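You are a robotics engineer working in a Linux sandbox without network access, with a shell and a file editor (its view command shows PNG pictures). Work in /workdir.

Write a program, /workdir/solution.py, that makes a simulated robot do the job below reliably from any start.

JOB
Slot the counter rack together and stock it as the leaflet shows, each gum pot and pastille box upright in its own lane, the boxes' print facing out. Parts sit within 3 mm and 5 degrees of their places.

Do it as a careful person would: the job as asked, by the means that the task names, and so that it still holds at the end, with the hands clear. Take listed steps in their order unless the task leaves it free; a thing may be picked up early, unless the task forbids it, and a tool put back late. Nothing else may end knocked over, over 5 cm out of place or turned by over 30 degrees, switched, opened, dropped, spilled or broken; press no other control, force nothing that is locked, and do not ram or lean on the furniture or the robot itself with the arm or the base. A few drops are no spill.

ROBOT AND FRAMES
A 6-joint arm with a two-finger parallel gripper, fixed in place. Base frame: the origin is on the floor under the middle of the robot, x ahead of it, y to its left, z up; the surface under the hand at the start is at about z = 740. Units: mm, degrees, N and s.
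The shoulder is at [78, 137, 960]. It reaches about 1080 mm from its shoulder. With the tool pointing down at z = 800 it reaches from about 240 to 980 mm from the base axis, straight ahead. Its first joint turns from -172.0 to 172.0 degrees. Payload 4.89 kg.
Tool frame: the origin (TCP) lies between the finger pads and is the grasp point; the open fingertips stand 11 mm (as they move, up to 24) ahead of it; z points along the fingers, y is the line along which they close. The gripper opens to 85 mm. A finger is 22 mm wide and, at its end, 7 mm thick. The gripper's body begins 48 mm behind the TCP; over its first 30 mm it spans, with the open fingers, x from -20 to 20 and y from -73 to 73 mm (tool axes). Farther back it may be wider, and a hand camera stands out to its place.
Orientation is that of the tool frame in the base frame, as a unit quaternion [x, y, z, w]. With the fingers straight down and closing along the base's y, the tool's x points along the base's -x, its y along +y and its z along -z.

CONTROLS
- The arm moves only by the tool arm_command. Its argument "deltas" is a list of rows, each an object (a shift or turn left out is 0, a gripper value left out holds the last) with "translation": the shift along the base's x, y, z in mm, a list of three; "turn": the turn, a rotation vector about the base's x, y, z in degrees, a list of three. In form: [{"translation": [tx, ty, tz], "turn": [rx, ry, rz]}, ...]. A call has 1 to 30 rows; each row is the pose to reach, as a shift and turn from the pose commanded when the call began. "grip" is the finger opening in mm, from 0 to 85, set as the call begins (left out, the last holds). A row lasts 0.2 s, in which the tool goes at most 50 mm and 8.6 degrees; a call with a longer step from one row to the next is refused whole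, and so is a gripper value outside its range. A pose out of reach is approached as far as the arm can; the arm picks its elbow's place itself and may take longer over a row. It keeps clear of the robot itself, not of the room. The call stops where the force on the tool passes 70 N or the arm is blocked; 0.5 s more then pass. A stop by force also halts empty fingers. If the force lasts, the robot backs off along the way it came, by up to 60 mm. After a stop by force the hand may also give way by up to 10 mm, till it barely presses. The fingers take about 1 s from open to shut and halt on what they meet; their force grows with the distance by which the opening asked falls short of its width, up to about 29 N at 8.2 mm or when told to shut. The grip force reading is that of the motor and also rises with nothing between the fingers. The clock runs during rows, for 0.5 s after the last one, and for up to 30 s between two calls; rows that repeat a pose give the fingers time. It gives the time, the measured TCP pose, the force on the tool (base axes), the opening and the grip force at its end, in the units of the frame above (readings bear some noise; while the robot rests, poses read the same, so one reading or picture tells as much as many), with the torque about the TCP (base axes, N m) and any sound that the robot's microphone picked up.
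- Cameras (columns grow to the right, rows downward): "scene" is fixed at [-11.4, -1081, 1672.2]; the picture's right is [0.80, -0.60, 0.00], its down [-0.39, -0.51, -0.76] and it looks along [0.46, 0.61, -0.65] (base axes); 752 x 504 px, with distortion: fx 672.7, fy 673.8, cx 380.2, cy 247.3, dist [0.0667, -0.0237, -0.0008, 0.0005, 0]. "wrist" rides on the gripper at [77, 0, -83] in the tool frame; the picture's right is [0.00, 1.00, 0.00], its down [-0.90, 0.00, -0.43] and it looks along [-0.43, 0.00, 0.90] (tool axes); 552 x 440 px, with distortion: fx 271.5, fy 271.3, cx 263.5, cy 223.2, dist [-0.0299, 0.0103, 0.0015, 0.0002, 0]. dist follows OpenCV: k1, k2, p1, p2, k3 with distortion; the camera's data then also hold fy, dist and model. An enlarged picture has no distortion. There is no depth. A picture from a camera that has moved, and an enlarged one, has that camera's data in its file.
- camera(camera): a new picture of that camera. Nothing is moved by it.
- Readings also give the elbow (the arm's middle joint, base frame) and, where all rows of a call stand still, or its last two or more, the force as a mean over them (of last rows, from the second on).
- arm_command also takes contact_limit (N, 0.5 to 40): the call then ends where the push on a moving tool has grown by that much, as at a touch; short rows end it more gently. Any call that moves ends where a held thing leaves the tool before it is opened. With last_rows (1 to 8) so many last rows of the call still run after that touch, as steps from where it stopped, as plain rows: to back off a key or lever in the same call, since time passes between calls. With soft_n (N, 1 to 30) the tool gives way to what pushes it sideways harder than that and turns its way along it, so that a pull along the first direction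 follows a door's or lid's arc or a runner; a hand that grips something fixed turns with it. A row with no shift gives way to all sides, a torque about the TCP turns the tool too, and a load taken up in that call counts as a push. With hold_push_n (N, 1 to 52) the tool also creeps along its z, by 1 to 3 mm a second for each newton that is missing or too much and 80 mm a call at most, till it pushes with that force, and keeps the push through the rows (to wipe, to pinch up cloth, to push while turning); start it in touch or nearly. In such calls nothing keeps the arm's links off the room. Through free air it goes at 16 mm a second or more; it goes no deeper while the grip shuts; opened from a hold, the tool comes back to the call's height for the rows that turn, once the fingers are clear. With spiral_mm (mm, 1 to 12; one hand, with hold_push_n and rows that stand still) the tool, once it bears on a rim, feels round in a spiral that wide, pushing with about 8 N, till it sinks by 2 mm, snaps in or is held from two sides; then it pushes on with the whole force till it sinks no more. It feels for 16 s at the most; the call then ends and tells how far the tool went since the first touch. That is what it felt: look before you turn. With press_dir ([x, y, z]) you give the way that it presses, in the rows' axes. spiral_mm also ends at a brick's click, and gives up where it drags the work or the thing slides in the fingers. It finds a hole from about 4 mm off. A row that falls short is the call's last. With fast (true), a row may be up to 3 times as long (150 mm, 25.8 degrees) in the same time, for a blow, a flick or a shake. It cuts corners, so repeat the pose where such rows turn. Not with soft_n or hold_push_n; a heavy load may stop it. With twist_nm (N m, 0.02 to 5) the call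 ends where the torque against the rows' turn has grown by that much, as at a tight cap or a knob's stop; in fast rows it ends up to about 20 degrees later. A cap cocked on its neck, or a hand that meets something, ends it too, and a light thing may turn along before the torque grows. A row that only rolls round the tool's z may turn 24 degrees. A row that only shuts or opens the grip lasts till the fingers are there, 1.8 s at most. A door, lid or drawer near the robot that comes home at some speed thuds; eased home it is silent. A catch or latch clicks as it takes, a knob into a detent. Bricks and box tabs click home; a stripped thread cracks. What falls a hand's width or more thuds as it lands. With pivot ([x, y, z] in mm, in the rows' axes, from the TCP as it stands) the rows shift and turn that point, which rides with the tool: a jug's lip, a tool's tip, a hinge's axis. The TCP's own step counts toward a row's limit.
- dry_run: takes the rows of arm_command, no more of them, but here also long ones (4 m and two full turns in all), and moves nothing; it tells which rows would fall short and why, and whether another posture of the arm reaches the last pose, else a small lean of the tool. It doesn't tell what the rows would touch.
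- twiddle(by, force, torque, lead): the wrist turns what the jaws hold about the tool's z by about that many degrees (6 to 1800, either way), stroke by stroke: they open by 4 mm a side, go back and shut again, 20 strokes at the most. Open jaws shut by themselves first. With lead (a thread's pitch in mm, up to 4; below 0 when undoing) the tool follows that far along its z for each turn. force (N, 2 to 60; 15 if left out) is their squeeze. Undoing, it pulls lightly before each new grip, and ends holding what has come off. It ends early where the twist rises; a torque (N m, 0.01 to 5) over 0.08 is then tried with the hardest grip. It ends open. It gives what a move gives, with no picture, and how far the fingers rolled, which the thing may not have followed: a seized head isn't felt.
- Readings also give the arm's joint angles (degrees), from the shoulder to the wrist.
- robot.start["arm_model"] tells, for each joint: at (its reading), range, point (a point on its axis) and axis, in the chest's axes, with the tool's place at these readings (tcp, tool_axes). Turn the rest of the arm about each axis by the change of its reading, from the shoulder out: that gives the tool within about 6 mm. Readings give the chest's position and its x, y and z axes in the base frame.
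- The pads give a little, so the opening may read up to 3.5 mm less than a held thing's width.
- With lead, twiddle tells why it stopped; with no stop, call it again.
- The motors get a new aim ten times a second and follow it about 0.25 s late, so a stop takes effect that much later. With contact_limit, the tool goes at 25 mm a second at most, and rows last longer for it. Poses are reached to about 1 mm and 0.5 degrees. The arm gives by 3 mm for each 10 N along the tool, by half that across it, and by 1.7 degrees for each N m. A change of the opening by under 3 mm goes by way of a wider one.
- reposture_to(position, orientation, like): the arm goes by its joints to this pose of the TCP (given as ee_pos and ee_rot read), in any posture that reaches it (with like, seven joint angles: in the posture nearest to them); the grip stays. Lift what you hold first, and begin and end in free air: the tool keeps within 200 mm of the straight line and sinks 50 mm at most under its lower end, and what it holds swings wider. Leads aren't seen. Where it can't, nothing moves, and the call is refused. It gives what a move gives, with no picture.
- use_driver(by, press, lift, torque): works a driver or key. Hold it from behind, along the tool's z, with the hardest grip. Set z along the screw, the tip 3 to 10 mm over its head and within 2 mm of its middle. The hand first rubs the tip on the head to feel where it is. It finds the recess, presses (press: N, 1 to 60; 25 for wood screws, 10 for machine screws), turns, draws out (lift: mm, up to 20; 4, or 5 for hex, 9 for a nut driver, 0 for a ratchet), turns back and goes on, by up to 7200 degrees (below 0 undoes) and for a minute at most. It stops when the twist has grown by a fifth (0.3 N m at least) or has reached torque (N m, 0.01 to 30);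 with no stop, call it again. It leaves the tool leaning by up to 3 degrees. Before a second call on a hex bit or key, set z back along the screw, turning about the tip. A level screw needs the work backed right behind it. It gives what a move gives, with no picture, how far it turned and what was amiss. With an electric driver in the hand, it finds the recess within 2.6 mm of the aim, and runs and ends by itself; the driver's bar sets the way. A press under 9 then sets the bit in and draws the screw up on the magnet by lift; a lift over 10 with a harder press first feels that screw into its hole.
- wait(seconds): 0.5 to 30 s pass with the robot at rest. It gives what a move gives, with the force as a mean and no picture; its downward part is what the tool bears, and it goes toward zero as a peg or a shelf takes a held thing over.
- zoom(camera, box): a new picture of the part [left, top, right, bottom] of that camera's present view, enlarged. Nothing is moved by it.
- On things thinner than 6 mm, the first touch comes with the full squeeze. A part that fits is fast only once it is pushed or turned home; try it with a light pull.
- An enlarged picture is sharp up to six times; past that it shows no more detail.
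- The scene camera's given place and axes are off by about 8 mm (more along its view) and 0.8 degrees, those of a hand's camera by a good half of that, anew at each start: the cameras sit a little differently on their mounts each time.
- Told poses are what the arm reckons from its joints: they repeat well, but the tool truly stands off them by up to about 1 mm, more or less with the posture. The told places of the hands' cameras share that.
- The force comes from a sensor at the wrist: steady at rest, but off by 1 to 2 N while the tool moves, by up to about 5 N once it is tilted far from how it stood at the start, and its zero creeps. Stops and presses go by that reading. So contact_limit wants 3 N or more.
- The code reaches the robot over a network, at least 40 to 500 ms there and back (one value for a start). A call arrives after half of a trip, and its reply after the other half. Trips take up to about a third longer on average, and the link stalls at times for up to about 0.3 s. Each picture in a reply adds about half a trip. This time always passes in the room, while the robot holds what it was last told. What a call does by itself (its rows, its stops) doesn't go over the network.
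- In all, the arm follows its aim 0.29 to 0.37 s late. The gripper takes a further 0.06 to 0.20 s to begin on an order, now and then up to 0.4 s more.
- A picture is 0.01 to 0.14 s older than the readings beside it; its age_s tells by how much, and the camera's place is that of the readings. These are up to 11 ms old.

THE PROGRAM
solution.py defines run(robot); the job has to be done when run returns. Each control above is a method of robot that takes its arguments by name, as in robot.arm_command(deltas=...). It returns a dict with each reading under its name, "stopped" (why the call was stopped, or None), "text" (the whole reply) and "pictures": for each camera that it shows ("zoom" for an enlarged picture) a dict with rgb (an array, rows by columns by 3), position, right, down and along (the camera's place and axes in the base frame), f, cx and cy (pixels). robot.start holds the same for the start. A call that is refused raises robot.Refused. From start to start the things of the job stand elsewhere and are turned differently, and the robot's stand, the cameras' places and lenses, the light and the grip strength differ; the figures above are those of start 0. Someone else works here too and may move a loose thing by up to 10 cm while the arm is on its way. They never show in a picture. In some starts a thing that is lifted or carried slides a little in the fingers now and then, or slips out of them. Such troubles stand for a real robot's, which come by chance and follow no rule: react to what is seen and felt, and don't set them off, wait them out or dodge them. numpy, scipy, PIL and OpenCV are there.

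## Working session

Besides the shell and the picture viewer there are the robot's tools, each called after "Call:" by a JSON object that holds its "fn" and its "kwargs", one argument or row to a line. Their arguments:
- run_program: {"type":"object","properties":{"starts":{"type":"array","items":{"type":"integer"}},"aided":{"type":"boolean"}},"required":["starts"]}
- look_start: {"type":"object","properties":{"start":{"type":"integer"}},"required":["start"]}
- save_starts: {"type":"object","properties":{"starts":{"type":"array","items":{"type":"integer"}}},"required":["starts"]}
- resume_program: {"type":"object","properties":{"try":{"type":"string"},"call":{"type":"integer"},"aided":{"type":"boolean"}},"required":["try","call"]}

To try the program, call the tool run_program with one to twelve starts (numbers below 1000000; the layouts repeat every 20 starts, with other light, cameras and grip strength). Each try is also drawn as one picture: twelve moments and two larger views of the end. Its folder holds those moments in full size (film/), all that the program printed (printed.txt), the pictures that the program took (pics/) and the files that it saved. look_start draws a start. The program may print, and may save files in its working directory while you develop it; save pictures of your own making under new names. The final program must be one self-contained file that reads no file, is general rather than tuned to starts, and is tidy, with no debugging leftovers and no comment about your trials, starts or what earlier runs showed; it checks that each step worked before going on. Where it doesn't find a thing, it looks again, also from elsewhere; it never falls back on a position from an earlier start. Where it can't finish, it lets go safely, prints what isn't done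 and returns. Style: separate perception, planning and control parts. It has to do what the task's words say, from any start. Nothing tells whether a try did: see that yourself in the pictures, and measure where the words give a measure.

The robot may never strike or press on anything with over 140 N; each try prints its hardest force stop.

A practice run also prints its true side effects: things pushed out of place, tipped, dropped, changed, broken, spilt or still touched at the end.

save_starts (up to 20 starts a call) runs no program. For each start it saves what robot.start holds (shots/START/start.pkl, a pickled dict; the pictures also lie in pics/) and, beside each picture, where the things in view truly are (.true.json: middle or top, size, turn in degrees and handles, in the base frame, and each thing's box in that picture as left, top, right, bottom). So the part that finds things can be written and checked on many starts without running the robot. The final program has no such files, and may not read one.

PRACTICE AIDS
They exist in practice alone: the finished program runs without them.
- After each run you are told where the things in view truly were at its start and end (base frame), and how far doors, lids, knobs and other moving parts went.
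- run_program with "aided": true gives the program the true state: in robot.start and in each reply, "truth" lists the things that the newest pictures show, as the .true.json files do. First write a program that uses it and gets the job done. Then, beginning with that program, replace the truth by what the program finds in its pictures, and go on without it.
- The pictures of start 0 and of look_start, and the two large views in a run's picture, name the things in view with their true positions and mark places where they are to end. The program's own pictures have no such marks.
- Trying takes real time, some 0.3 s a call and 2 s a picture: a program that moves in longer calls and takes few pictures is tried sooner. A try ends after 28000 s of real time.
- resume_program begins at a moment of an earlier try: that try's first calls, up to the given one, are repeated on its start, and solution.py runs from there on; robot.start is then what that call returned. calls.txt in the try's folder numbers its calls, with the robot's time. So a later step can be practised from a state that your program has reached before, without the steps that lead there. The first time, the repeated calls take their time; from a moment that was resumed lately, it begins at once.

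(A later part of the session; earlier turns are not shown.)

```bash
cd /workdir && cat build.sh && wc -l src/*
```

```text
#!/bin/bash
cd /workdir; if [ "$1" = final ]; then cat src/[a-y]_*.py > solution.py; else cat src/[a-z]_*.py $1 > solution.py; fi; python3 -c "import solution"
   163 src/a_head.py
   176 src/b_product.py
   399 src/c_see.py
   165 src/c_tumble.py
    76 src/d_kin.py
   343 src/d_plan.py
   119 src/e_arm.py
   248 src/f_bench.py
   266 src/g_job.py
    80 src/z_dev.py
  2035 total
```

```bash
cd /workdir && cat src/f_bench.py
```

```text
class Bench:
    """Keeps track of where everything is, and goes to look."""

    def __init__(self, arm, eyes):
        self.arm, self.eyes, self.kinematics = arm, eyes, arm.kinematics
        self.base = Thing("base", "brown")
        self.stands = [Thing("panel stand", "wood"), Thing("rail stand", "wood")]
        grooves = ([("divider", "white", -0.5), ("divider", "white", 0.5),
                    ("side panel", "teal", -1.5), ("side panel", "teal", 1.5)],
                   [("rail", "yellow", 1), ("rail", "yellow", 0), ("header", "teal", -1)])
        for stand, plates in zip(self.stands, grooves):
            for kind, colour, groove in plates:
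                Thing(kind, colour).hand_to(stand, shift(0, groove * GROOVE_PITCH, GROOVE_FLOOR))
        self.stock = [Thing(kind, colour) for kind, colour, _ in leaflet_steps() if kind in STOCK]
        self.parts = [plate for stand in self.stands for plate in stand.load] + self.stock
        self.unseen = [self.base, *self.stands, *self.stock]
        self.zone, self.misses, self.lost = None, [], []

    def things(self, without=None):
        """All that has been seen, but for one thing and its load."""
        return [t for t in [self.base, *self.stands, *self.parts]
                if not {t, t.holder or t} & {without, *self.unseen}]

    def planner(self, part):
        return Planner(part, self.things(part), self.kinematics, self.zone, self.misses)

    def lose(self, thing):
        thing.hand_to(None)
        if thing not in self.unseen:
            self.unseen.append(thing)
            self.lost.append(thing)

    def find_lost(self):
        """Looks once for each thing that has been lost since the last time."""
        for thing in [t for t in self.lost if t in self.unseen]:
            self.find(thing)
        self.lost = []

    def safe_height(self, *goals):
        """The height of the TCP at which the hand and its load pass over everything, turned as now or as in a goal."""
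        tops = [t.corners[:, 2].max() for t in self.things() if t not in self.arm.load]
        hanging = [tool[2, 3] - apply(tool @ t.local, t.shape.vertices)[:, 2].min()
                   for t in self.arm.load for tool in (self.arm.pose, *goals)]
        return max(tops + [TABLE_Z + (180 if self.unseen else 100)]) + max(hanging + [30]) + 25

    def travel(self, goal, **options):
        """Up, across and down to a pose in free air."""
        height = self.safe_height(goal)
        if np.hypot(*(goal - self.arm.aim)[:2, 3]) < 15 and gap_between(goal, self.arm.aim)[1] < 10:
            height = 0
        vias = [self.kinematics.leaned(raised(pose, height - pose[2, 3]))
                for pose in (self.arm.aim, goal) if pose[2, 3] < height - 3]
        self.arm.move(*vias, goal, **options)

    def hover(self, pose, **options):
        """Goes to the safe height above a pose."""
        self.travel(self.kinematics.leaned(raised(pose, max(self.safe_height(pose) - pose[2, 3], 100))), **options)

    def go_look(self, *where):
        """Goes to a viewpoint, with empty fingers opened out of the camera's way."""
        self.travel(self.viewpoint(*where), **{} if self.arm.load else {"grip": 85.0})

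    def viewpoint(self, point, height=1030.0, yaw=0.0, aside=-20.0):
        """A pose from which the hand camera looks down on a point, with the hand that far to the camera's side."""
        ahead = shift(*point[:2], max(height, self.safe_height())) @ turn(z=self.kinematics.bearing(point) - 12)
        for back in range(0, 500, 20):
            pose = ahead @ shift(-back) @ turn(y=-back / 10) @ turn(z=yaw) @ shift(-aside) @ DOWN
            if self.zone:
                pose = self.zone.confined(pose, 30)
            if self.kinematics.solve(pose)[2] > 25:
                break
        return pose

    def note(self, view, things, doubt=1.0):
        """Searches a view for things standing on the table; gives those that it shows."""
        shown = []
        for thing in things:
            found = search(view, thing, standing_poses(thing.kind), self.things(thing) if doubt == 1 else (), doubt)
            if found.good and view.shows(apply(found.pose, thing.shape.vertices)).mean() > 0.7:
                middle = thing.shape.middle
                centre = view.on_level(view.project(apply(found.pose, middle)), TABLE_Z + middle[2])
                thing.pose = shift(*centre) @ turn(z=yaw_of(found.pose)) @ shift(*-middle)
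                shown.append(thing)
        self.unseen = [t for t in self.unseen if t not in shown]
        return shown

    def find(self, thing):
        """Looks where a thing was, through the scene camera, and all round; tells whether it was found."""
        def from_above():
            self.go_look(thing.centre)
            return self.note(self.eyes.look(), [thing])

        self.lose(thing)
        if self.zone and thing in self.parts:
            return self.trace(thing)
        if thing.pose[2, 3] and from_above():
            return True
        middle = self.arm.pose[:3, 3] if self.base in self.unseen else self.base.centre
        for yaw in (0, -70, 70, -140, 140):
            if self.note(self.eyes.look("scene"), [thing], doubt=8) and from_above():
                return True
            self.travel(self.kinematics.leaned(self.viewpoint(middle, 1120, yaw) @ turn(y=-15)))
            if self.note(self.eyes.look(), [thing]) and from_above():
                return True
        self.lose(thing)
        return False

    def calibrate(self):
        """Finds how the hand camera sits on its mount, by seeing the base from four sides."""
        base, sightings = self.base, []
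        above = shift(*base.centre[:2], 1000) @ turn(z=self.kinematics.bearing(base.centre) - 14)
        for side in (shift(-170, 0, -20) @ turn(y=-20), turn(z=120), turn(), turn(z=-120)):
            self.travel(self.kinematics.leaned(above @ side @ DOWN))
            view = self.eyes.look(points=apply(base.pose, base.shape.vertices), margin=20)
            rough = search(view, base, standing_poses("base"), self.things(base), doubt=8).pose
            sight = unit(rough[:3, 3] - view.eye)
            found = max((fit([view], base, shift(*sight * far) @ rough, (1.5, 1.5, 2, 0.5, 0.5, 1), self.things(base))
                         for far in (-12, -8, -4, 0, 4, 8, 12)), key=lambda f: f.edges)
            found = fit([view], base, found.pose, (1, 1, 2, 0.5, 0.5, 0.5), self.things(base))
            if found.edges < 0.6:
                return False
            sightings.append((view, found.pose))
        correction, pose, disagreement = mount_correction(sightings)
        if disagreement > 3.5:
            return False
        self.eyes.correction["wrist"], base.pose = correction, pose
        self.eyes.average_mount()
        return True

    def survey(self):
        """Finds everything, first roughly through the scene camera and then with the calibrated hand camera."""
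        scene = View(self.eyes.first["scene"], self.eyes.white["scene"], np.eye(4))
        rough = {thing: thing.centre for thing in self.note(scene, self.unseen, doubt=8)}
        if not any(self.find(self.base) and self.calibrate() for _ in range(4)):
            raise Trouble("the rack's base was not found")
        waiting = [*self.stands, *self.stock]
        while waiting:
            thing = min(waiting, key=lambda t: (t in self.unseen, np.linalg.norm(t.centre - self.arm.pose[:3, 3])))
            shown = []
            if thing not in self.unseen:
                self.go_look(thing.centre, 1080)
                shown = self.note(self.eyes.look(), waiting)
            if thing not in shown:
                self.find(thing)
            waiting = [t for t in waiting if t is not thing and t not in shown]
        self.zone = Zone(np.concatenate([t.corners for t in self.things()]), self.kinematics.shoulder)
        if rough:
            self.eyes.correction["scene"] = scene_correction(scene, [(seen, t.centre) for t, seen in rough.items()])

    def trace(self, part):
        """Finds a part that was moved or has fallen, however it lies; tells whether it was found."""
        was, tried = part.pose, []
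        origin = part.centre
        for point, yaw in ((origin, 0), (self.base.centre, 120), (self.stands[0].centre, -60), (self.stands[1].centre, 60)):
            self.go_look(point, 1080, yaw)
            clues = [(0.15, apply(pose, part.shape.middle)) for pose in part.likely]
            clues += [clue for camera in ("wrist", "scene") for clue in glimpses(self.eyes.look(camera), part, self.things())
                      if self.zone.excess(clue[1], self.zone.table) < 300]
            for _, place in sorted(clues, key=lambda clue: np.hypot(*(clue[1] - origin)[:2]) - 300 * clue[0])[:3 + len(tried) // 2]:
                if all(np.hypot(*(place - other)[:2]) > 30 for other in tried):
                    tried.append(place)
                    if self.study(part, place):
                        return True
        part.pose = was
        return False

    def study(self, part, place):
        """Looks at a place from three sides; tells whether the part lies there."""
        radius = np.linalg.norm(part.shape.high - part.shape.middle)
        around = place + (radius + 20) * np.r_[np.eye(3), -np.eye(3)[:2]]
        part.pose, views = shift(*(place - part.shape.middle)), []
        for yaw in (-80, 0, 80):
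            self.go_look(place, 900 + radius, yaw, 45)
            views.append(self.eyes.look(points=around))
        found = tumbled_fit(views, self.eyes.look("scene", around), part, self.things())
        if not plausible(found, part, self.things()):
            return False
        part.pose = settled(part.shape, found.pose)
        self.unseen.remove(part)
        return True

    def follow(self, view, thing):
        """The best fit of a thing near where it was."""
        others, frame = self.things(thing), shift(*thing.centre)
        if thing.holder and thing.kind not in STOCK:
            foot = shift(*thing.centre[:2], thing.corners[:, 2].min()) @ turn(z=yaw_of(thing.pose @ turn(z=90)) + 90)
            found = refit([view], thing, (1.5, 0.3, 0.1, 0.7, 0.05, 0.15), (10, 0.3, 0.1, 3.5, 0.05, 0.15), others, foot, 0.04)
            slide = as_six(inverse(foot) @ found.pose @ inverse(thing.pose) @ foot)
            slide *= 1, 1, 0, abs(slide[3]) > 2.5, 0, 1
            return Fit(foot @ nudge(slide) @ inverse(foot) @ thing.pose, found.edges, max(found.cover, 0.5))
        if thing in self.parts:
            return fit([view], thing, thing.pose, (2.5, 2.5, 0.01, 0.01, 0.01, 4), others, frame)
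        thing.pose = levelled(thing.pose)
        return refit([view], thing, (0.6, 0.6, 0.1, 0.05, 0.05, 0.2), (2.5, 2.5, 0.1, 0.05, 0.05, 1), others, frame)

    def refine(self, view, thing):
        found = self.follow(view, thing)
        if not found.good:
            self.lose(thing)
            raise Trouble(f"the {thing.name} is not where it was")
        thing.pose = found.pose if thing in self.parts else levelled(found.pose)

    def refresh(self):
        """Checks the things below the hand, and finds those that were moved; tells whether there were any."""
        view, moved = self.eyes.look(), []
        for thing in [t for t in self.things() if not t.holder]:
            if view.shows(apply(thing.pose, thing.shape.points[::5]), triangles_of(self.things(thing))).mean() < 0.7:
                continue
            here = self.follow(view, thing)
            gone = here.cover < (0.1 if thing.kind == "header" else 0.3) or gap_between(here.pose, thing.pose)[0] > 5
            if not gone and here.edges < 0.6 and tilt_of(thing.pose) < 1:
                there = search(view, thing, standing_poses(thing.kind), self.things(thing))
                gone = there.good and there.score > here.score and gap_between(there.pose, here.pose)[0] > 4
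            if gone:
                moved.append(thing)
        for thing in moved:
            self.lose(thing)
        self.find_lost()
        return bool(moved)

    def both_views(self, holder, near, far):
        """Views of a holder by the hand camera, which updates its pose, and by the scene camera, lined up on it."""
        wrist, scene = self.eyes.look(points=near), self.eyes.look("scene", far, 5)
        found = self.follow(wrist, holder)
        if found.good:
            holder.pose = found.pose
        found = fit([scene], holder, holder.pose, (1.2, 1.2, 0.05, 0.02, 0.02, 0.02), self.things(holder))
        scene.pose = holder.pose @ inverse(found.pose) @ scene.pose
        return [wrist, scene] if found.good else [wrist]

    def inspect(self, parts):
        """Sees how parts sit in the rack, from a second side where one seems out of place."""
        for x in (-60, 60):
            if parts:
                self.go_look(apply(self.base.pose, (x, -70, 0)), 1010)
                views = self.both_views(self.base, self.base.corners, self.base.corners)
                poses = {part: seat_of(views, part, self.things(part)) for part in parts}
                parts = [part for part in parts if poses[part] is None or not part.matches(poses[part])]
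        for part in parts:
            if poses[part] is None:
                self.lose(part)
            else:
                part.pose = poses[part]

    def seated(self, part, place):
        return part not in self.unseen and part.matches(self.base.pose @ place)
```

```bash
cd /workdir && cat src/g_job.py
```

```text
BEFORE_HAND = [(110, -70, 70), (110, 70, 70), (-30, 0, 0)]


class Handler:
    """Takes things up and sets them down."""

    def __init__(self, bench):
        self.bench, self.arm, self.eyes = bench, bench.arm, bench.eyes
        self.gripped = self.way_back = None

    def carry_out(self, move):
        """Does a move. If that fails, the thing is put back, so the hand always ends empty."""
        thing = move.thing
        thing.likely = [move.source, move.target]
        try:
            try:
                self.take(move)
                self.put(move)
            except Trouble as trouble:
                if self.arm.load and not isinstance(trouble, Dropped):
                    self.put_back()
                raise
        except Dropped:
            self.bench.lose(thing)
            raise

    def push(self, push):
        """Slides a fallen thing along the table; it has to be found again afterward."""
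        arm, bench, thing = self.arm, self.bench, push.thing
        self.approach(push.tool, 1.0)
        if arm.feel(push.tool, 4):
            arm.press(shift(z=1.5) @ arm.aim)
        arm.feel(shift(*push.way) @ arm.aim, 4)
        thing.pose = shift(*(arm.pose - push.tool)[:2, 3]) @ thing.pose
        thing.likely = [thing.pose]
        bench.lose(thing)
        arm.move(shift(*-3 * unit(push.way)[:2], 60) @ arm.aim, step=20)

    def approach(self, tool, opening):
        self.bench.hover(tool, grip=opening)
        if self.bench.refresh():
            raise Trouble("things were moved")

    def take(self, move):
        """Looks at the thing, grips it and lifts it free."""
        arm, bench, thing, grasp = self.arm, self.bench, move.thing, move.grasp
        thing.pose = move.source
        obstacles = bench.planner(thing).obstacles
        opening = next((w for w in (grasp.opening + 8, grasp.opening + 4)
                        if w < 85 and obstacles.clearance(thing.pose @ grasp.tool, w) > 3), grasp.opening)
        self.approach(thing.pose @ grasp.tool, opening)
        if thing.kind in STOCK:
            arm.move(raised(thing.pose @ grasp.tool, 45))
            bench.refine(self.eyes.look(points=thing.corners), thing)
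        elif thing.holder:
            view = self.eyes.look(points=thing.holder.corners)
            bench.refine(view, thing.holder)
            bench.refine(view, thing)
        self.way_back, tool = Move(thing, grasp, thing.pose, thing.holder, thing.local), thing.pose @ grasp.tool
        arm.move(raised(tool, 35))
        hindered = arm.feel(tool, 5) and gap_between(arm.pose, tool)[0] > 2
        empty = arm.weigh()
        if not hindered and grasp.least < arm.grip(grasp.closing) < grasp.width + 3:
            thing.hand_to(arm, nudge(as_six(inverse(arm.pose) @ tool) * (1, 0, 1, 0, 1, 0)) @ inverse(grasp.tool))
            arm.grasp, self.gripped = grasp, self.eyes.look(points=apply(arm.pose, BEFORE_HAND))
            if self.lift(thing, empty):
                return
        bench.misses.append(tool)
        bench.lose(thing)
        self.release(thing, opening)
        raise Trouble(f"the {thing.name} could not be taken up")

    def lift(self, thing, empty):
        """Lifts the load a little; where more comes up with it, lowers it again. Tells whether it came free."""
        arm = self.arm
        lean = as_six(levelled(thing.pose) @ inverse(thing.pose))[3:]
        if thing.kind not in STOCK and abs(thing.pose[2, 1]) < 0.5 and 2 < np.linalg.norm(lean) < 10:
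            # A plate that leans in its groove jams there.
            foot = shift(*thing.corners[thing.corners[:, 2].argmin()])
            arm.feel(foot @ turn(*lean) @ inverse(foot) @ arm.aim, 8)
        down = arm.aim
        if arm.feel(raised(down, 14), 12) or arm.weigh() - empty > WEIGHTS.get(thing.kind, 0.5) + 1.5:
            arm.feel(down, 8)
            return False
        return True

    def release(self, thing, opening):
        """Lets go, and rises till the fingers are above the thing."""
        arm = self.arm
        arm.grip(opening)
        rise = max(45, thing.corners[:, 2].max() + 35 - arm.aim[2, 3])
        arm.move(arm.kinematics.leaned(raised(arm.aim, rise)), step=20)

    def look_close(self, thing, holder):
        """Sees where the holder stands, and whether the load has slid in the fingers."""
        arm, bench = self.arm, self.bench
        both = np.r_[thing.corners, holder.corners]
        views = bench.both_views(holder, both if arm.grasp.edgewise else apply(arm.pose, BEFORE_HAND), both)
        if arm.grasp.edgewise:
            spread = looseness(thing.shape) * (1.5, 1.5, 1.5, 1, 4, 4)
            found = fit(views, thing, thing.pose, spread, bench.things(thing), thing.pose @ shift(*thing.shape.middle))
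            thing.pose = found.pose if found.good else thing.pose
            return
        frame = shift(*apply(arm.pose, (0, 0, fingertip(arm.opening) - 9))) @ turn(z=yaw_of(arm.pose @ turn(z=90)) + 90)
        # The plain top edge of a rail or of the header board looks the same after a slide.
        if thing.kind in CROSSPIECES or resemblance(self.gripped, views[0], thing) < 0.6:
            spread = (4, 0.3, 8, 0.02, 0.02, 0.02) if thing.kind in STOCK else (0.03, 0.3, 8, 0.05, 2.5, 0.2)
            found = fit(views, thing, thing.pose, spread, bench.things(thing), frame)
            if found.good:
                slide = as_six(inverse(frame) @ found.pose @ inverse(thing.pose) @ frame)
                slide *= np.abs(slide) > (2, 2, 2, 1, 1.2, 1)
                thing.pose = frame @ nudge(slide) @ inverse(frame) @ thing.pose
        if thing.kind not in STOCK:
            found = fit(views[:1], thing, thing.pose, (1, 0.4, 0.02, 0.05, 0.02, 0.2), (), frame)
            if found.good:
                thing.pose = found.pose

    def tool_for(self, pose):
        """The tool's pose that puts the load at a pose."""
        return pose @ inverse(self.arm.load[0].local)

    def put(self, move):
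        arm, bench, thing = self.arm, self.bench, move.thing
        if move.grasp.at_end:
            self.lay_in(move)
        else:
            for attempt in range(3):
                bench.hover(self.tool_for(move.target))
                if not bench.refresh():
                    break
                if attempt == 2 or {move.holder, bench.base} & {*bench.unseen} or np.isinf(
                        bench.planner(thing).obstacles.cost(self.tool_for(move.target), move.grasp.opening)):
                    raise Trouble("things were moved")
            self.insert(move)
        thing.hand_to(move.holder)
        thing.local = move.place
        self.release(thing, move.grasp.opening)
        if thing.kind not in STOCK and tilt_of(thing.pose) > 15:
            bench.lose(thing)

    def insert(self, move):
        """Lowers the load into its place and presses it home."""
        arm, bench, thing = self.arm, self.bench, move.thing
        in_rack = move.holder is bench.base
        rise = {"header": 66, "pot": 56}.get(thing.kind, 44) if in_rack else 18
        lead = 6 if in_rack and thing.kind in UPRIGHTS else 0
        if arm.feel(self.tool_for(shift(z=rise + 22) @ move.target @ shift(-lead)), 6):
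            raise Trouble(f"the {thing.name} met something on its way down")
        if move.holder:
            self.look_close(thing, move.holder)
        target = move.target
        free = arm.press(self.tool_for(shift(z=rise) @ target @ shift(-lead)))
        if lead:
            # An upright enters its slot ahead of its place and is slid to the slot's back end, where all notches line up.
            target = self.sink(move, shift(z=15) @ target @ shift(-lead), free, 0) @ shift(lead + 2)
            push = (arm.press(self.tool_for(target)) - free) @ target[:3, :3]
            held_back = (inverse(target) @ thing.pose)[0, 3]
            target = shift(z=-15) @ target @ shift(held_back + 1, push[1] / 4)
        self.sink(move, target, free, 9)
        if in_rack and thing not in bench.stock:
            arm.press(shift(z=-7) @ arm.aim)
            arm.press(shift(z=(arm.pose - arm.aim)[2, 3]) @ arm.aim)

    def sink(self, move, target, free, beyond):
        """Lowers the load to a pose, giving way to the chamfers that it meets; gives the pose as shifted."""
        arm, thing = self.arm, move.thing
        stock = thing in self.bench.stock
        sidesteps = iter([0, 1.8, -3.6, 0, 5.4, -7.2, 9, -10.8])
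        for attempt in range(10):
            touched = arm.feel(self.tool_for(shift(z=-beyond) @ target), 4, step=1.8)
            touch = arm.aim
            height = (touch - self.tool_for(target))[2, 3]
            if not touched or height < (18 if stock or not move.holder else 5):
                return target
            sideways = (arm.press(shift(z=-3 if stock else -min(3 + 2 * attempt, 7)) @ touch) - free) * (1, 1, 0)
            sunk, push = (touch - arm.pose)[2, 3], np.linalg.norm(sideways)
            if push > 1.3 or sunk > 2:
                give, lift = unit(sideways) * np.clip(push / 2.5, 1, 2) * (push > 1.3), -sunk
            else:
                axes = move.holder.pose if stock and move.holder else target
                interlocking = move.holder is self.bench.base and thing.kind in ("rail", "header") and height < 19
                give, lift = next(sidesteps, 0) * axes[:3, 0 if interlocking else 1], 3
            target = shift(*give) @ target
            arm.press(shift(*give) @ shift(z=lift) @ touch)
            if lift > 2 and not give.any() and move.holder:
                self.look_close(thing, move.holder)
        raise Trouble(f"the {thing.name} did not go in")

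    def lay_in(self, move):
        """Lays a rail held by its end into a groove close by: the near end first, which then guides the rest."""
        half = move.holder.shape.high[0]
        level, raised = (self.tool_for(move.target @ shift(-half) @ turn(y=-slope) @ shift(half)) for slope in (0, 3))
        self.arm.move(shift(z=15) @ raised, step=15)
        self.arm.feel(shift(z=4) @ raised, 4)
        self.arm.feel(shift(z=0.5) @ level, 4)

    def put_back(self):
        """Returns the load to where it was taken or, failing that, sets it down."""
        try:
            self.put(self.way_back)
        except Dropped:
            raise
        except Trouble:
            if self.arm.load:
                self.set_down(self.way_back.thing)

    def set_down(self, thing):
        """Lowers the load till it rests, on an empty part of the table if the arm gets there, and lets go."""
        arm, bench = self.arm, self.bench
        with suppress(Trouble):
            for _, spot in islice(bench.planner(thing).table_places([turn()]), 1):
                bench.hover(shift(*(spot[:3, 3] - thing.centre)) @ arm.aim)
        arm.feel(shift(z=TABLE_Z - 3 - thing.corners[:, 2].min()) @ arm.aim, 4)
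        bench.lose(thing)
        self.release(thing, arm.grasp.opening)


# ================================================================ job

def install(bench, handler, part, place):
    """Brings one part to its place in the rack and sees that it sits there."""
    problem, insertions = f"the {part.name} does not sit in its place", 0
    for _ in range(16):
        try:
            bench.find_lost()
            missing = [t for t in (bench.base, part.holder or part) if t in bench.unseen and not bench.find(t)]
            if missing:
                problem = f"the {missing[0].name} was not found"
                break
            if bench.seated(part, place):
                part.hand_to(bench.base)
                return
            move = next(bench.planner(part).moves(place), None) if insertions < 4 else None
            if not move:
                problem = f"there is no way to bring the {part.name} to its place"
                break
            if isinstance(move, Push):
                handler.push(move)
                continue
            handler.carry_out(move)
            if move.holder is bench.base:
                insertions += 1
                bench.inspect([part])
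        except Trouble as trouble:
            problem = str(trouble)
    raise Trouble(problem)


def run(robot):
    arm = Arm(robot)
    bench = Bench(arm, Eyes(robot, arm))
    handler = Handler(bench)
    places = {part: place for part, (_, _, place) in zip(bench.parts, leaflet_steps())}
    try:
        bench.survey()
        for part in bench.parts:
            install(bench, handler, part, places[part])
        bench.inspect(bench.parts)
        for part in bench.stock:
            install(bench, handler, part, places[part])
    except Trouble as trouble:
        print(f"Stopped: {trouble}.")
        with suppress(Trouble):
            bench.hover(arm.aim)
    left = [part.name for part in bench.parts if not bench.seated(part, places[part])]
    print("Not done: " + ", ".join(left) if left else "The rack is built and stocked.")
```

```bash
cd /workdir && cat src/c_tumble.py src/d_kin.py src/e_arm.py
```

```text
def whiteness(view, scale, backed):
    """How well pixels match white plastic: pale, and brighter than the table or in front of a coloured thing."""
    pale = np.clip(view.mask("white") * 4, 0, 1)
    level = np.log(cv2.GaussianBlur(view.rgb.mean(2), (0, 0), 0.8) + 0.05)
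    around = cv2.GaussianBlur(level * pale, (0, 0), 10 * scale) / (cv2.GaussianBlur(pale, (0, 0), 10 * scale) + 1e-3)
    table = np.median(np.r_[level[pale > 0.5], 0])
    return pale * np.clip(0.15 + (level - around) / 0.15 + np.maximum(level - table - 0.12, 0) / 0.3 + backed, 0, 1)


def evidence(view, thing, others):
    """For each pixel, how much it speaks for (positive) or against (negative) the thing being seen there."""
    def square(mm):
        return np.ones((2 * int(mm * scale) + 3,) * 2)

    scale = view.scale(view.on_level(view.size / 2, TABLE_Z + 20))
    twins = view.paint(view.blank(), np.r_[view.hand, triangles_of(t for t in others if t.colour == thing.colour)], 1)
    if thing.colour == "white":
        alike = whiteness(view, scale, cv2.erode(view.paint(view.blank(), triangles_of(others), 1), square(1.5)))
    else:
        colour, print_size = ("glossy teal", 16) if thing.kind == "header" else (thing.colour, 4)
        alike = cv2.morphologyEx(np.minimum(2 * view.mask(colour), 1), cv2.MORPH_CLOSE, square(print_size))
    return np.float32((1.8 * alike - 0.8) * (1 - cv2.dilate(twins, square(1))))


def glimpses(view, thing, others):
    """Places of the patches that might be a part lying any way, each with its share of the part's size."""
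    sides = np.sort(thing.shape.high - thing.shape.low)
    patches = cv2.medianBlur(np.uint8(evidence(view, thing, others) > 0.7), 3)
    count, labels, boxes, middles = cv2.connectedComponentsWithStats(cv2.dilate(patches, np.ones((5, 5))))
    areas, found = np.bincount(labels.ravel(), patches.ravel(), count), []
    for area, box, middle in zip(areas[1:], boxes[1:], middles[1:]):
        place = view.on_level(middle, TABLE_Z + 25)
        scale = view.scale(place)
        share = area / scale ** 2 / (sides[1] * sides[2])
        if 0.06 < share < 3 and 0.25 < (box[2:4].max() - 4) / scale / sides[2] < 1.7:
            found.append((min(share, 0.5), place))
    return found


def looseness(shape):
    """The shifts and turns along a shape's axes that move its far corners by a millimetre."""
    return np.r_[1, 1, 1, np.degrees(1 / np.linalg.norm((shape.high - shape.middle) * (1 - np.eye(3)), axis=1))]


def silhouette_poses(views, thing, others, upright):
    """Poses near a thing's rough place, upright or turned any way, at which it covers the most evidence.

    Many guesses climb on ever sharper pictures, and the worst of them are dropped after each round.
    """
    shape, random, count = thing.shape, np.random.default_rng(0), 400 if upright else 1300
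    hull = ConvexHull(shape.vertices - shape.middle)
    corners = hull.points[hull.vertices]
    images = [evidence(view, thing, others) for view in views]
    depths = [view.depths(triangles_of(others)) for view in views]

    def judged(turns, centres):
        lowest = (turns[:, 2] @ corners.T).min(1)
        centres = np.c_[np.clip(centres, thing.centre - 70, thing.centre + 70)[:, :2],
                        np.clip(centres[:, 2] + lowest, TABLE_Z, TABLE_Z + 110) - lowest]
        placed, merits = points @ turns.transpose(0, 2, 1) + centres[:, None], 0.0
        for view, image, depth in zip(views, blurred, depths):
            columns, rows = np.int32(np.clip(view.project(placed) + 0.5, 0, view.size - 1)).transpose(2, 0, 1)
            facing = np.abs((unit(view.eye - centres)[:, None] @ turns)[:, 0] @ normals.T)
            in_front = (placed - view.eye) @ view.pose[:3, 2] < depth[rows, columns] + 4
            merits = merits + (np.where(in_front, image[rows, columns], -0.1) * facing).sum(1)
        return turns, centres, merits

    free = np.array([not upright, not upright, True])
    turns = Rotation.from_quat(random.normal(size=(count, 4)) * np.r_[free, 1]).as_matrix()
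    centres = thing.centre + random.normal(0, 18, (count, 3))
    for blur in (9.0, 5.0, 3.0, 1.5):
        points, normals = scatter(hull.points[hull.simplices], 60 * count // len(turns))
        sizes = [0.5 * blur * view.scale(thing.centre) for view in views]
        blurred = [cv2.GaussianBlur(cv2.dilate(image, np.ones((2 * int(size / 2) + 1,) * 2)), (0, 0), size)
                   for image, size in zip(images, sizes)]
        turns, centres, merits = judged(turns, centres)
        for _ in range(25):
            steps = random.normal(0, blur, (len(turns), 6)) * random.uniform(0.1, 1, (len(turns), 1)) * looseness(shape)
            tried = judged(turns @ Rotation.from_rotvec(2 * steps[:, 3:] * free, degrees=True).as_matrix(), centres + steps[:, :3])
            better = tried[2] > merits
            turns[better], centres[better], merits[better] = (values[better] for values in tried)
        best = np.argsort(-merits)[:len(turns) // 3]
        turns, centres = turns[best], centres[best]
    poses = []
    for rotation, centre in zip(turns, centres):
        pose = shift(*centre)
        pose[:3, :3] = rotation
        if all(cKDTree(apply(other, corners)).query(apply(pose, corners))[0].max() > 6 for other in poses):
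            poses.append(pose)
    return [pose @ shift(*-shape.middle) for pose in poses]


def print_agreement(views, thing, pose, others):
    """Positive where the print on a box or pot shows that a pose has it the right way up, else negative."""
    shape, agreement = thing.shape, 0.0
    heights = np.linspace(8, 2 * shape.middle[2] - 8, 60)
    printed = sum((low < heights) & (heights < high) for low, high in PRINT_BANDS[thing.kind])
    foot = shape.points[:, 2] == shape.low[2]
    for view in views:
        facing = (shape.first * unit(apply(inverse(pose), view.eye) - shape.points)).sum(1) > 0.15
        for point in shape.points[foot & facing]:
            line = apply(pose, point * (1, 1, 0) + heights[:, None] * (0, 0, 1))
            shown = view.shows(line, triangles_of(others))
            if shown.mean() > 0.6:
                ink = view.colours(line[shown]).min(1)
                ink = np.maximum(ink - np.median(ink), 0)
                agreement += (ink - ink.mean()) @ (printed - printed[::-1])[shown]
    return agreement


def notch_agreement(views, thing, pose, others):
    """Positive where the notches of a rail or header board show that a pose has it the right way up, else negative."""
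    agreement = 0.0
    for view, x, (sign, z) in product(views, SLOT_XS, ((1, 4), (-1, thing.shape.high[2] - 4))):
        face = 2.5 * np.sign(apply(inverse(pose), view.eye)[1])
        points = apply(pose, [(x + step, face, z) for step in (-9, 0, 9)])
        if view.shows(points, triangles_of(others)).all():
            left, middle, right = np.log(view.colours(points) + 0.1)
            contrast = min(np.linalg.norm(middle - left), np.linalg.norm(middle - right))
            agreement += sign * (min(contrast, 0.4) - 0.15)
    return agreement


def tumbled_fit(views, scene, thing, others):
    """Fits a part that may lie any way near its rough place, from hand camera views and a scene view."""
    middle = shift(*thing.shape.middle)

    def fitted(pose, doubt):
        found = fit(views, thing, pose, doubt * looseness(thing.shape), others, pose @ middle)
        twin = any(np.linalg.norm((found.pose @ middle)[:3, 3] - t.centre) < 10 for t in others if t.kind == thing.kind)
        return Fit(pose) if twin else found

    def likeliest(candidates):
        return max(candidates, key=lambda f: f.edges + f.cover / 3)

    flips = [middle @ turn(*axis) @ inverse(middle) for axis in np.r_[[(0, 0, 0)], 180 * np.eye(3)]]
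    standing, *_ = silhouette_poses(views + [scene], thing, others, upright=True)
    fits = [fitted(shift(z=TABLE_Z + level - standing[2, 3]) @ standing, 2) for level in (0, SLOT_FLOOR, LOW_TIER, HIGH_TIER)]
    fits += [fitted(pose @ flip, 2) for pose in silhouette_poses(views + [scene], thing, others, upright=False)[:3]
             for flip in flips[:4 if thing.kind in UPRIGHTS else 2 if thing.kind in CROSSPIECES else 1]]
    fits += [fitted(pose, np.array([8, 1, 0.5, 1, 0.5, 1])) for pose in thing.likely
             if np.linalg.norm((pose @ middle)[:3, 3] - thing.centre) < 80]
    best = likeliest([fitted(f.pose, 1.5) for f in sorted(fits, key=lambda f: -f.edges)[:3]])
    for lean in (15, -15, 30, -30, 10, -10):
        if best.edges < 0.8 and thing.kind != "pot":
            best = likeliest([best, fitted(fitted(best.pose @ middle @ turn(x=lean) @ inverse(middle), 2).pose, 1.5)])
    if thing.kind == "box":
        poses = [levelled(best.pose @ middle @ turn(z=roll)) @ inverse(middle) for roll in (0, 90)]
        best = likeliest([best] + [fitted(fitted(shift(z=-height_of(thing.shape, p)) @ p, 3).pose, 1.5) for p in poses])
    agreement = print_agreement if thing.kind in STOCK else notch_agreement
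    upside_down = thing.kind not in UPRIGHTS and agreement(views + [scene], thing, best.pose, others) < 0
    best = fitted(best.pose @ flips[1] if upside_down else best.pose, 0.8)
    if thing.kind == "pot":
        best.pose = best.pose @ turn(z=np.degrees(np.arctan2(best.pose[2, 1], best.pose[2, 0])))
    return best


def plausible(found, thing, others):
    """Whether a fit of a fallen part shows enough of it, and has it resting on something."""
    edges, cover = {"box": (0.62, 0.6), "pot": (0.36, 0.65), "header": (0.42, 0.12)}.get(thing.kind, (0.42, 0.45))
    outside = apply(found.pose, np.r_[thing.shape.points, thing.shape.skin])
    gap = cKDTree(np.concatenate([t.surface for t in others])).query(outside)[0].min()
    return found.edges > edges and found.cover > cover and min(gap, height_of(thing.shape, found.pose)) < 4
# ================================================================ planning

DOWN = turn(y=180)


class Kinematics:
    """Reach and wrist angle of the arm, in the posture that it has at the start."""

    ROLL_LIMIT = 166.0

    def __init__(self, start):
        model = start["arm_model"]
        points, axes = np.array(model["point"]), np.array(model["axis"])
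        across = axes[1]

        def span(a, b):
            return np.linalg.norm(np.cross(points[b] - points[a], across))

        self.shoulder = points[0] + start["chest position"]
        self.length = span(1, 3) + span(3, 4)
        self.sideways = (points[5] - points[0]) @ across
        self.wrist = abs((points[6] - points[5]) @ axes[5])
        self.hand = (np.array(model["tcp"]) - points[5]) @ axes[6]

    def wrist_joints(self, pose):
        """The middles of the three wrist housings, from the hand to the forearm."""
        first = pose[:3, 3] - self.hand * pose[:3, 2]
        x, y, _ = first - self.shoulder
        swing = np.arctan2(y, x) - np.arcsin(min(1.0, self.sideways / np.hypot(x, y)))
        left = np.array([-np.sin(swing), np.cos(swing), 0])
        second = first - self.wrist * unit(np.cross(pose[:3, 2], left))
        return np.array([first, second, second - self.sideways * left])

    def solve(self, pose):
        """First joint's angle, last joint's angle, and the reach that is to spare."""
        first, second, third = self.wrist_joints(pose)
        link, stretch = second - first, np.linalg.norm(third - self.shoulder)
        roll = np.degrees(np.arctan2(np.cross(link, pose[:3, 0]) @ pose[:3, 2], link @ pose[:3, 0]))
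        room = np.hypot(*(first - self.shoulder)[:2]) - 230
        return self.bearing(third), roll, min(self.length - stretch, stretch - 170, room)

    def reaches(self, pose, spare=8.0):
        _, roll, margin = self.solve(pose)
        return abs(roll) <= self.ROLL_LIMIT and margin >= spare

    def bearing(self, point):
        return np.degrees(np.arctan2(point[1] - self.shoulder[1], point[0] - self.shoulder[0]))

    def leaned(self, pose):
        """The pose with the fingers leaning outward as little as brings it within reach."""
        bearing = np.radians(self.bearing(pose[:3, 3]))
        for lean in range(0, 62, 2):
            result = turn(lean * np.sin(bearing), -lean * np.cos(bearing)) @ pose
            result[:3, 3] = pose[:3, 3]
            if self.solve(result)[2] >= 8.0:
                return result
        return pose

    def line(self, start, goal, step, angle):
        """Poses from start to goal, turning the way round that the last joint allows."""
        def split(pose):
            axis = np.cross([0, 0, -1], pose[:3, 2])
            lean = unit(axis) * np.degrees(np.arctan2(np.linalg.norm(axis), -pose[2, 2]))
            return lean, yaw_of(turn(*-lean) @ pose @ DOWN)

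        (lean0, yaw0), (lean1, yaw1) = split(start), split(goal)
        (swing0, roll0, _), (swing1, roll1, _) = self.solve(start), self.solve(goal)
        allowed = swing1 - swing0 - roll1 + roll0
        spin = allowed + wrap(yaw1 - yaw0 - allowed)
        way = goal[:3, 3] - start[:3, 3]
        count = int(max(np.linalg.norm(way) / step, (abs(spin) + np.linalg.norm(lean1 - lean0)) / angle))
        speeds = np.array([1 / 3, 2 / 3] + [1] * (count - 1) + [2 / 3, 1 / 3] if count else [1.0])
        return [shift(*(start[:3, 3] + s * way)) @ turn(*(lean0 + s * (lean1 - lean0))) @ turn(z=yaw0 + s * spin) @ DOWN
                for s in speeds.cumsum() / speeds.sum()]


# ================================================================ control

class Trouble(Exception):
    """A step did not work out as planned."""


class Dropped(Trouble):
    """The load has left the fingers."""


class Arm:
    """Moves the tool to absolute poses. Its pose is the measured one, its aim the one last commanded."""

    def __init__(self, robot):
        self.robot = robot
        self.kinematics = Kinematics(robot.start)
        self.load, self.grasp = [], None
        self.read(robot.start)
        self.aim = self.pose

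    def read(self, reading):
        self.reading = reading
        self.opening = reading["grip_width"]
        self.pose = shift(*reading["ee_pos"])
        self.pose[:3, :3] = Rotation.from_quat(reading["ee_rot"]).as_matrix()

    def follow(self, poses, **options):
        """Goes through the poses; tells whether the last one was reached with no stop."""
        for first in range(0, len(poses), 30):
            part = poses[first:first + 30]
            rows = [{"translation": (p[:3, 3] - self.aim[:3, 3]).tolist(),
                     "turn": as_six(p @ inverse(self.aim))[3:].tolist()} for p in part]
            try:
                self.read(self.robot.arm_command(deltas=rows, **options))
            except self.robot.Refused as refusal:
                raise Trouble(f"the arm refused a move ({refusal})") from refusal
            distance, angle = gap_between(part[-1], self.pose)
            stop = self.reading["stopped"] or ""
            reached = not stop and distance < 9 and angle < 2
            if "row's line" in stop and angle < 2:
                way = unit(part[-1][:3, 3] - self.aim[:3, 3])
                self.aim = shift(*way * (way @ (self.pose - self.aim)[:3, 3])) @ self.aim
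            else:
                pressing = not stop and np.linalg.norm(self.reading["ft_force"]) > 10
                self.aim = part[-1] if reached or pressing else self.pose
            if self.load and ("left the tool" in stop or self.opening < self.grasp.least):
                raise Dropped(f"the {self.load[0].name} slipped out of the fingers")
            if not reached:
                return False
        return True

    def path(self, goals, step, angle):
        poses = [self.aim]
        for goal in goals:
            poses += self.kinematics.line(poses[-1], goal, step, angle)
        return poses[1:]

    def move(self, *goals, step=45.0, **options):
        """Goes through free air."""
        if not self.follow(self.path(goals, step, 8.0), **options):
            raise Trouble("the arm was stopped on its way")
        error = as_six(inverse(self.aim) @ self.pose)
        self.aim = self.aim @ nudge(error * (0.3 if np.linalg.norm(error) < 1.2 else 0.8))

    def feel(self, goal, force, step=5.0):
        """Goes slowly toward a pose; tells whether it met that much force before it got there."""
        return not self.follow(self.path([goal], step, 2.0), contact_limit=force)

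    def press(self, goal):
        """Aims at a pose close by, whatever is in the way, and gives the force on the tool there."""
        self.follow(self.path([goal], 4.0, 2.0) + [goal] * 4)
        return np.array(self.reading.get("mean force", self.reading["ft_force"]))

    def weigh(self):
        """The downward force on the tool at rest."""
        return -self.press(self.aim)[2]

    def grip(self, opening):
        self.follow([self.aim], grip=float(np.clip(opening, 0, 85)))
        return self.opening


class Eyes:
    """Takes views with the two cameras."""

    def __init__(self, robot, arm):
        self.robot, self.arm = robot, arm
        self.first = robot.start["pictures"]
        self.white = {name: table_colour(self.first[name]) for name in ("scene", "wrist")}
        self.correction = {"scene": np.eye(4), "wrist": np.eye(4)}
        self.mounts = [inverse(arm.pose) @ camera_pose(self.first["wrist"])]
        self.mount = self.mounts[0]

    def average_mount(self):
        self.mount = self.mount @ nudge(np.mean([as_six(inverse(self.mount) @ m) for m in self.mounts], axis=0))

    def look(self, camera="wrist", points=None, margin=15):
        """A view enlarged to the points, or else a whole one."""
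        lens = self.first[camera]
        size = np.array(lens["rgb"].shape[1::-1])
        box = np.r_[0, 0, size]
        if points is not None:
            pose = self.arm.pose @ self.mount if camera == "wrist" else camera_pose(lens)
            local = apply(inverse(pose @ self.correction[camera]), points)
            pixels = local[:, :2] / np.maximum(local[:, 2:], 1) * lens["f"] + (lens["cx"], lens["cy"])
            margin = np.maximum(margin, (130 - np.ptp(pixels, axis=0)) / 2)
            low = np.clip(pixels.min(0) - margin, 0, size - 130)
            box = np.r_[low, np.clip(pixels.max(0) + margin, low + 130, size)]
        picture = self.robot.zoom(camera=camera, box=[int(v) for v in box])["pictures"]["zoom"]
        blocks = finger_blocks(self.arm.opening)
        if camera == "wrist":
            self.mounts.append(inverse(self.arm.pose) @ camera_pose(picture))
            self.arm.pose = camera_pose(picture) @ inverse(self.mount)
        else:
            blocks += HOUSING_BLOCKS
        hand = apply(self.arm.pose, joined(*[block(*b) for b in blocks])[0])
        return View(picture, self.white[camera], self.correction[camera], hand)
```

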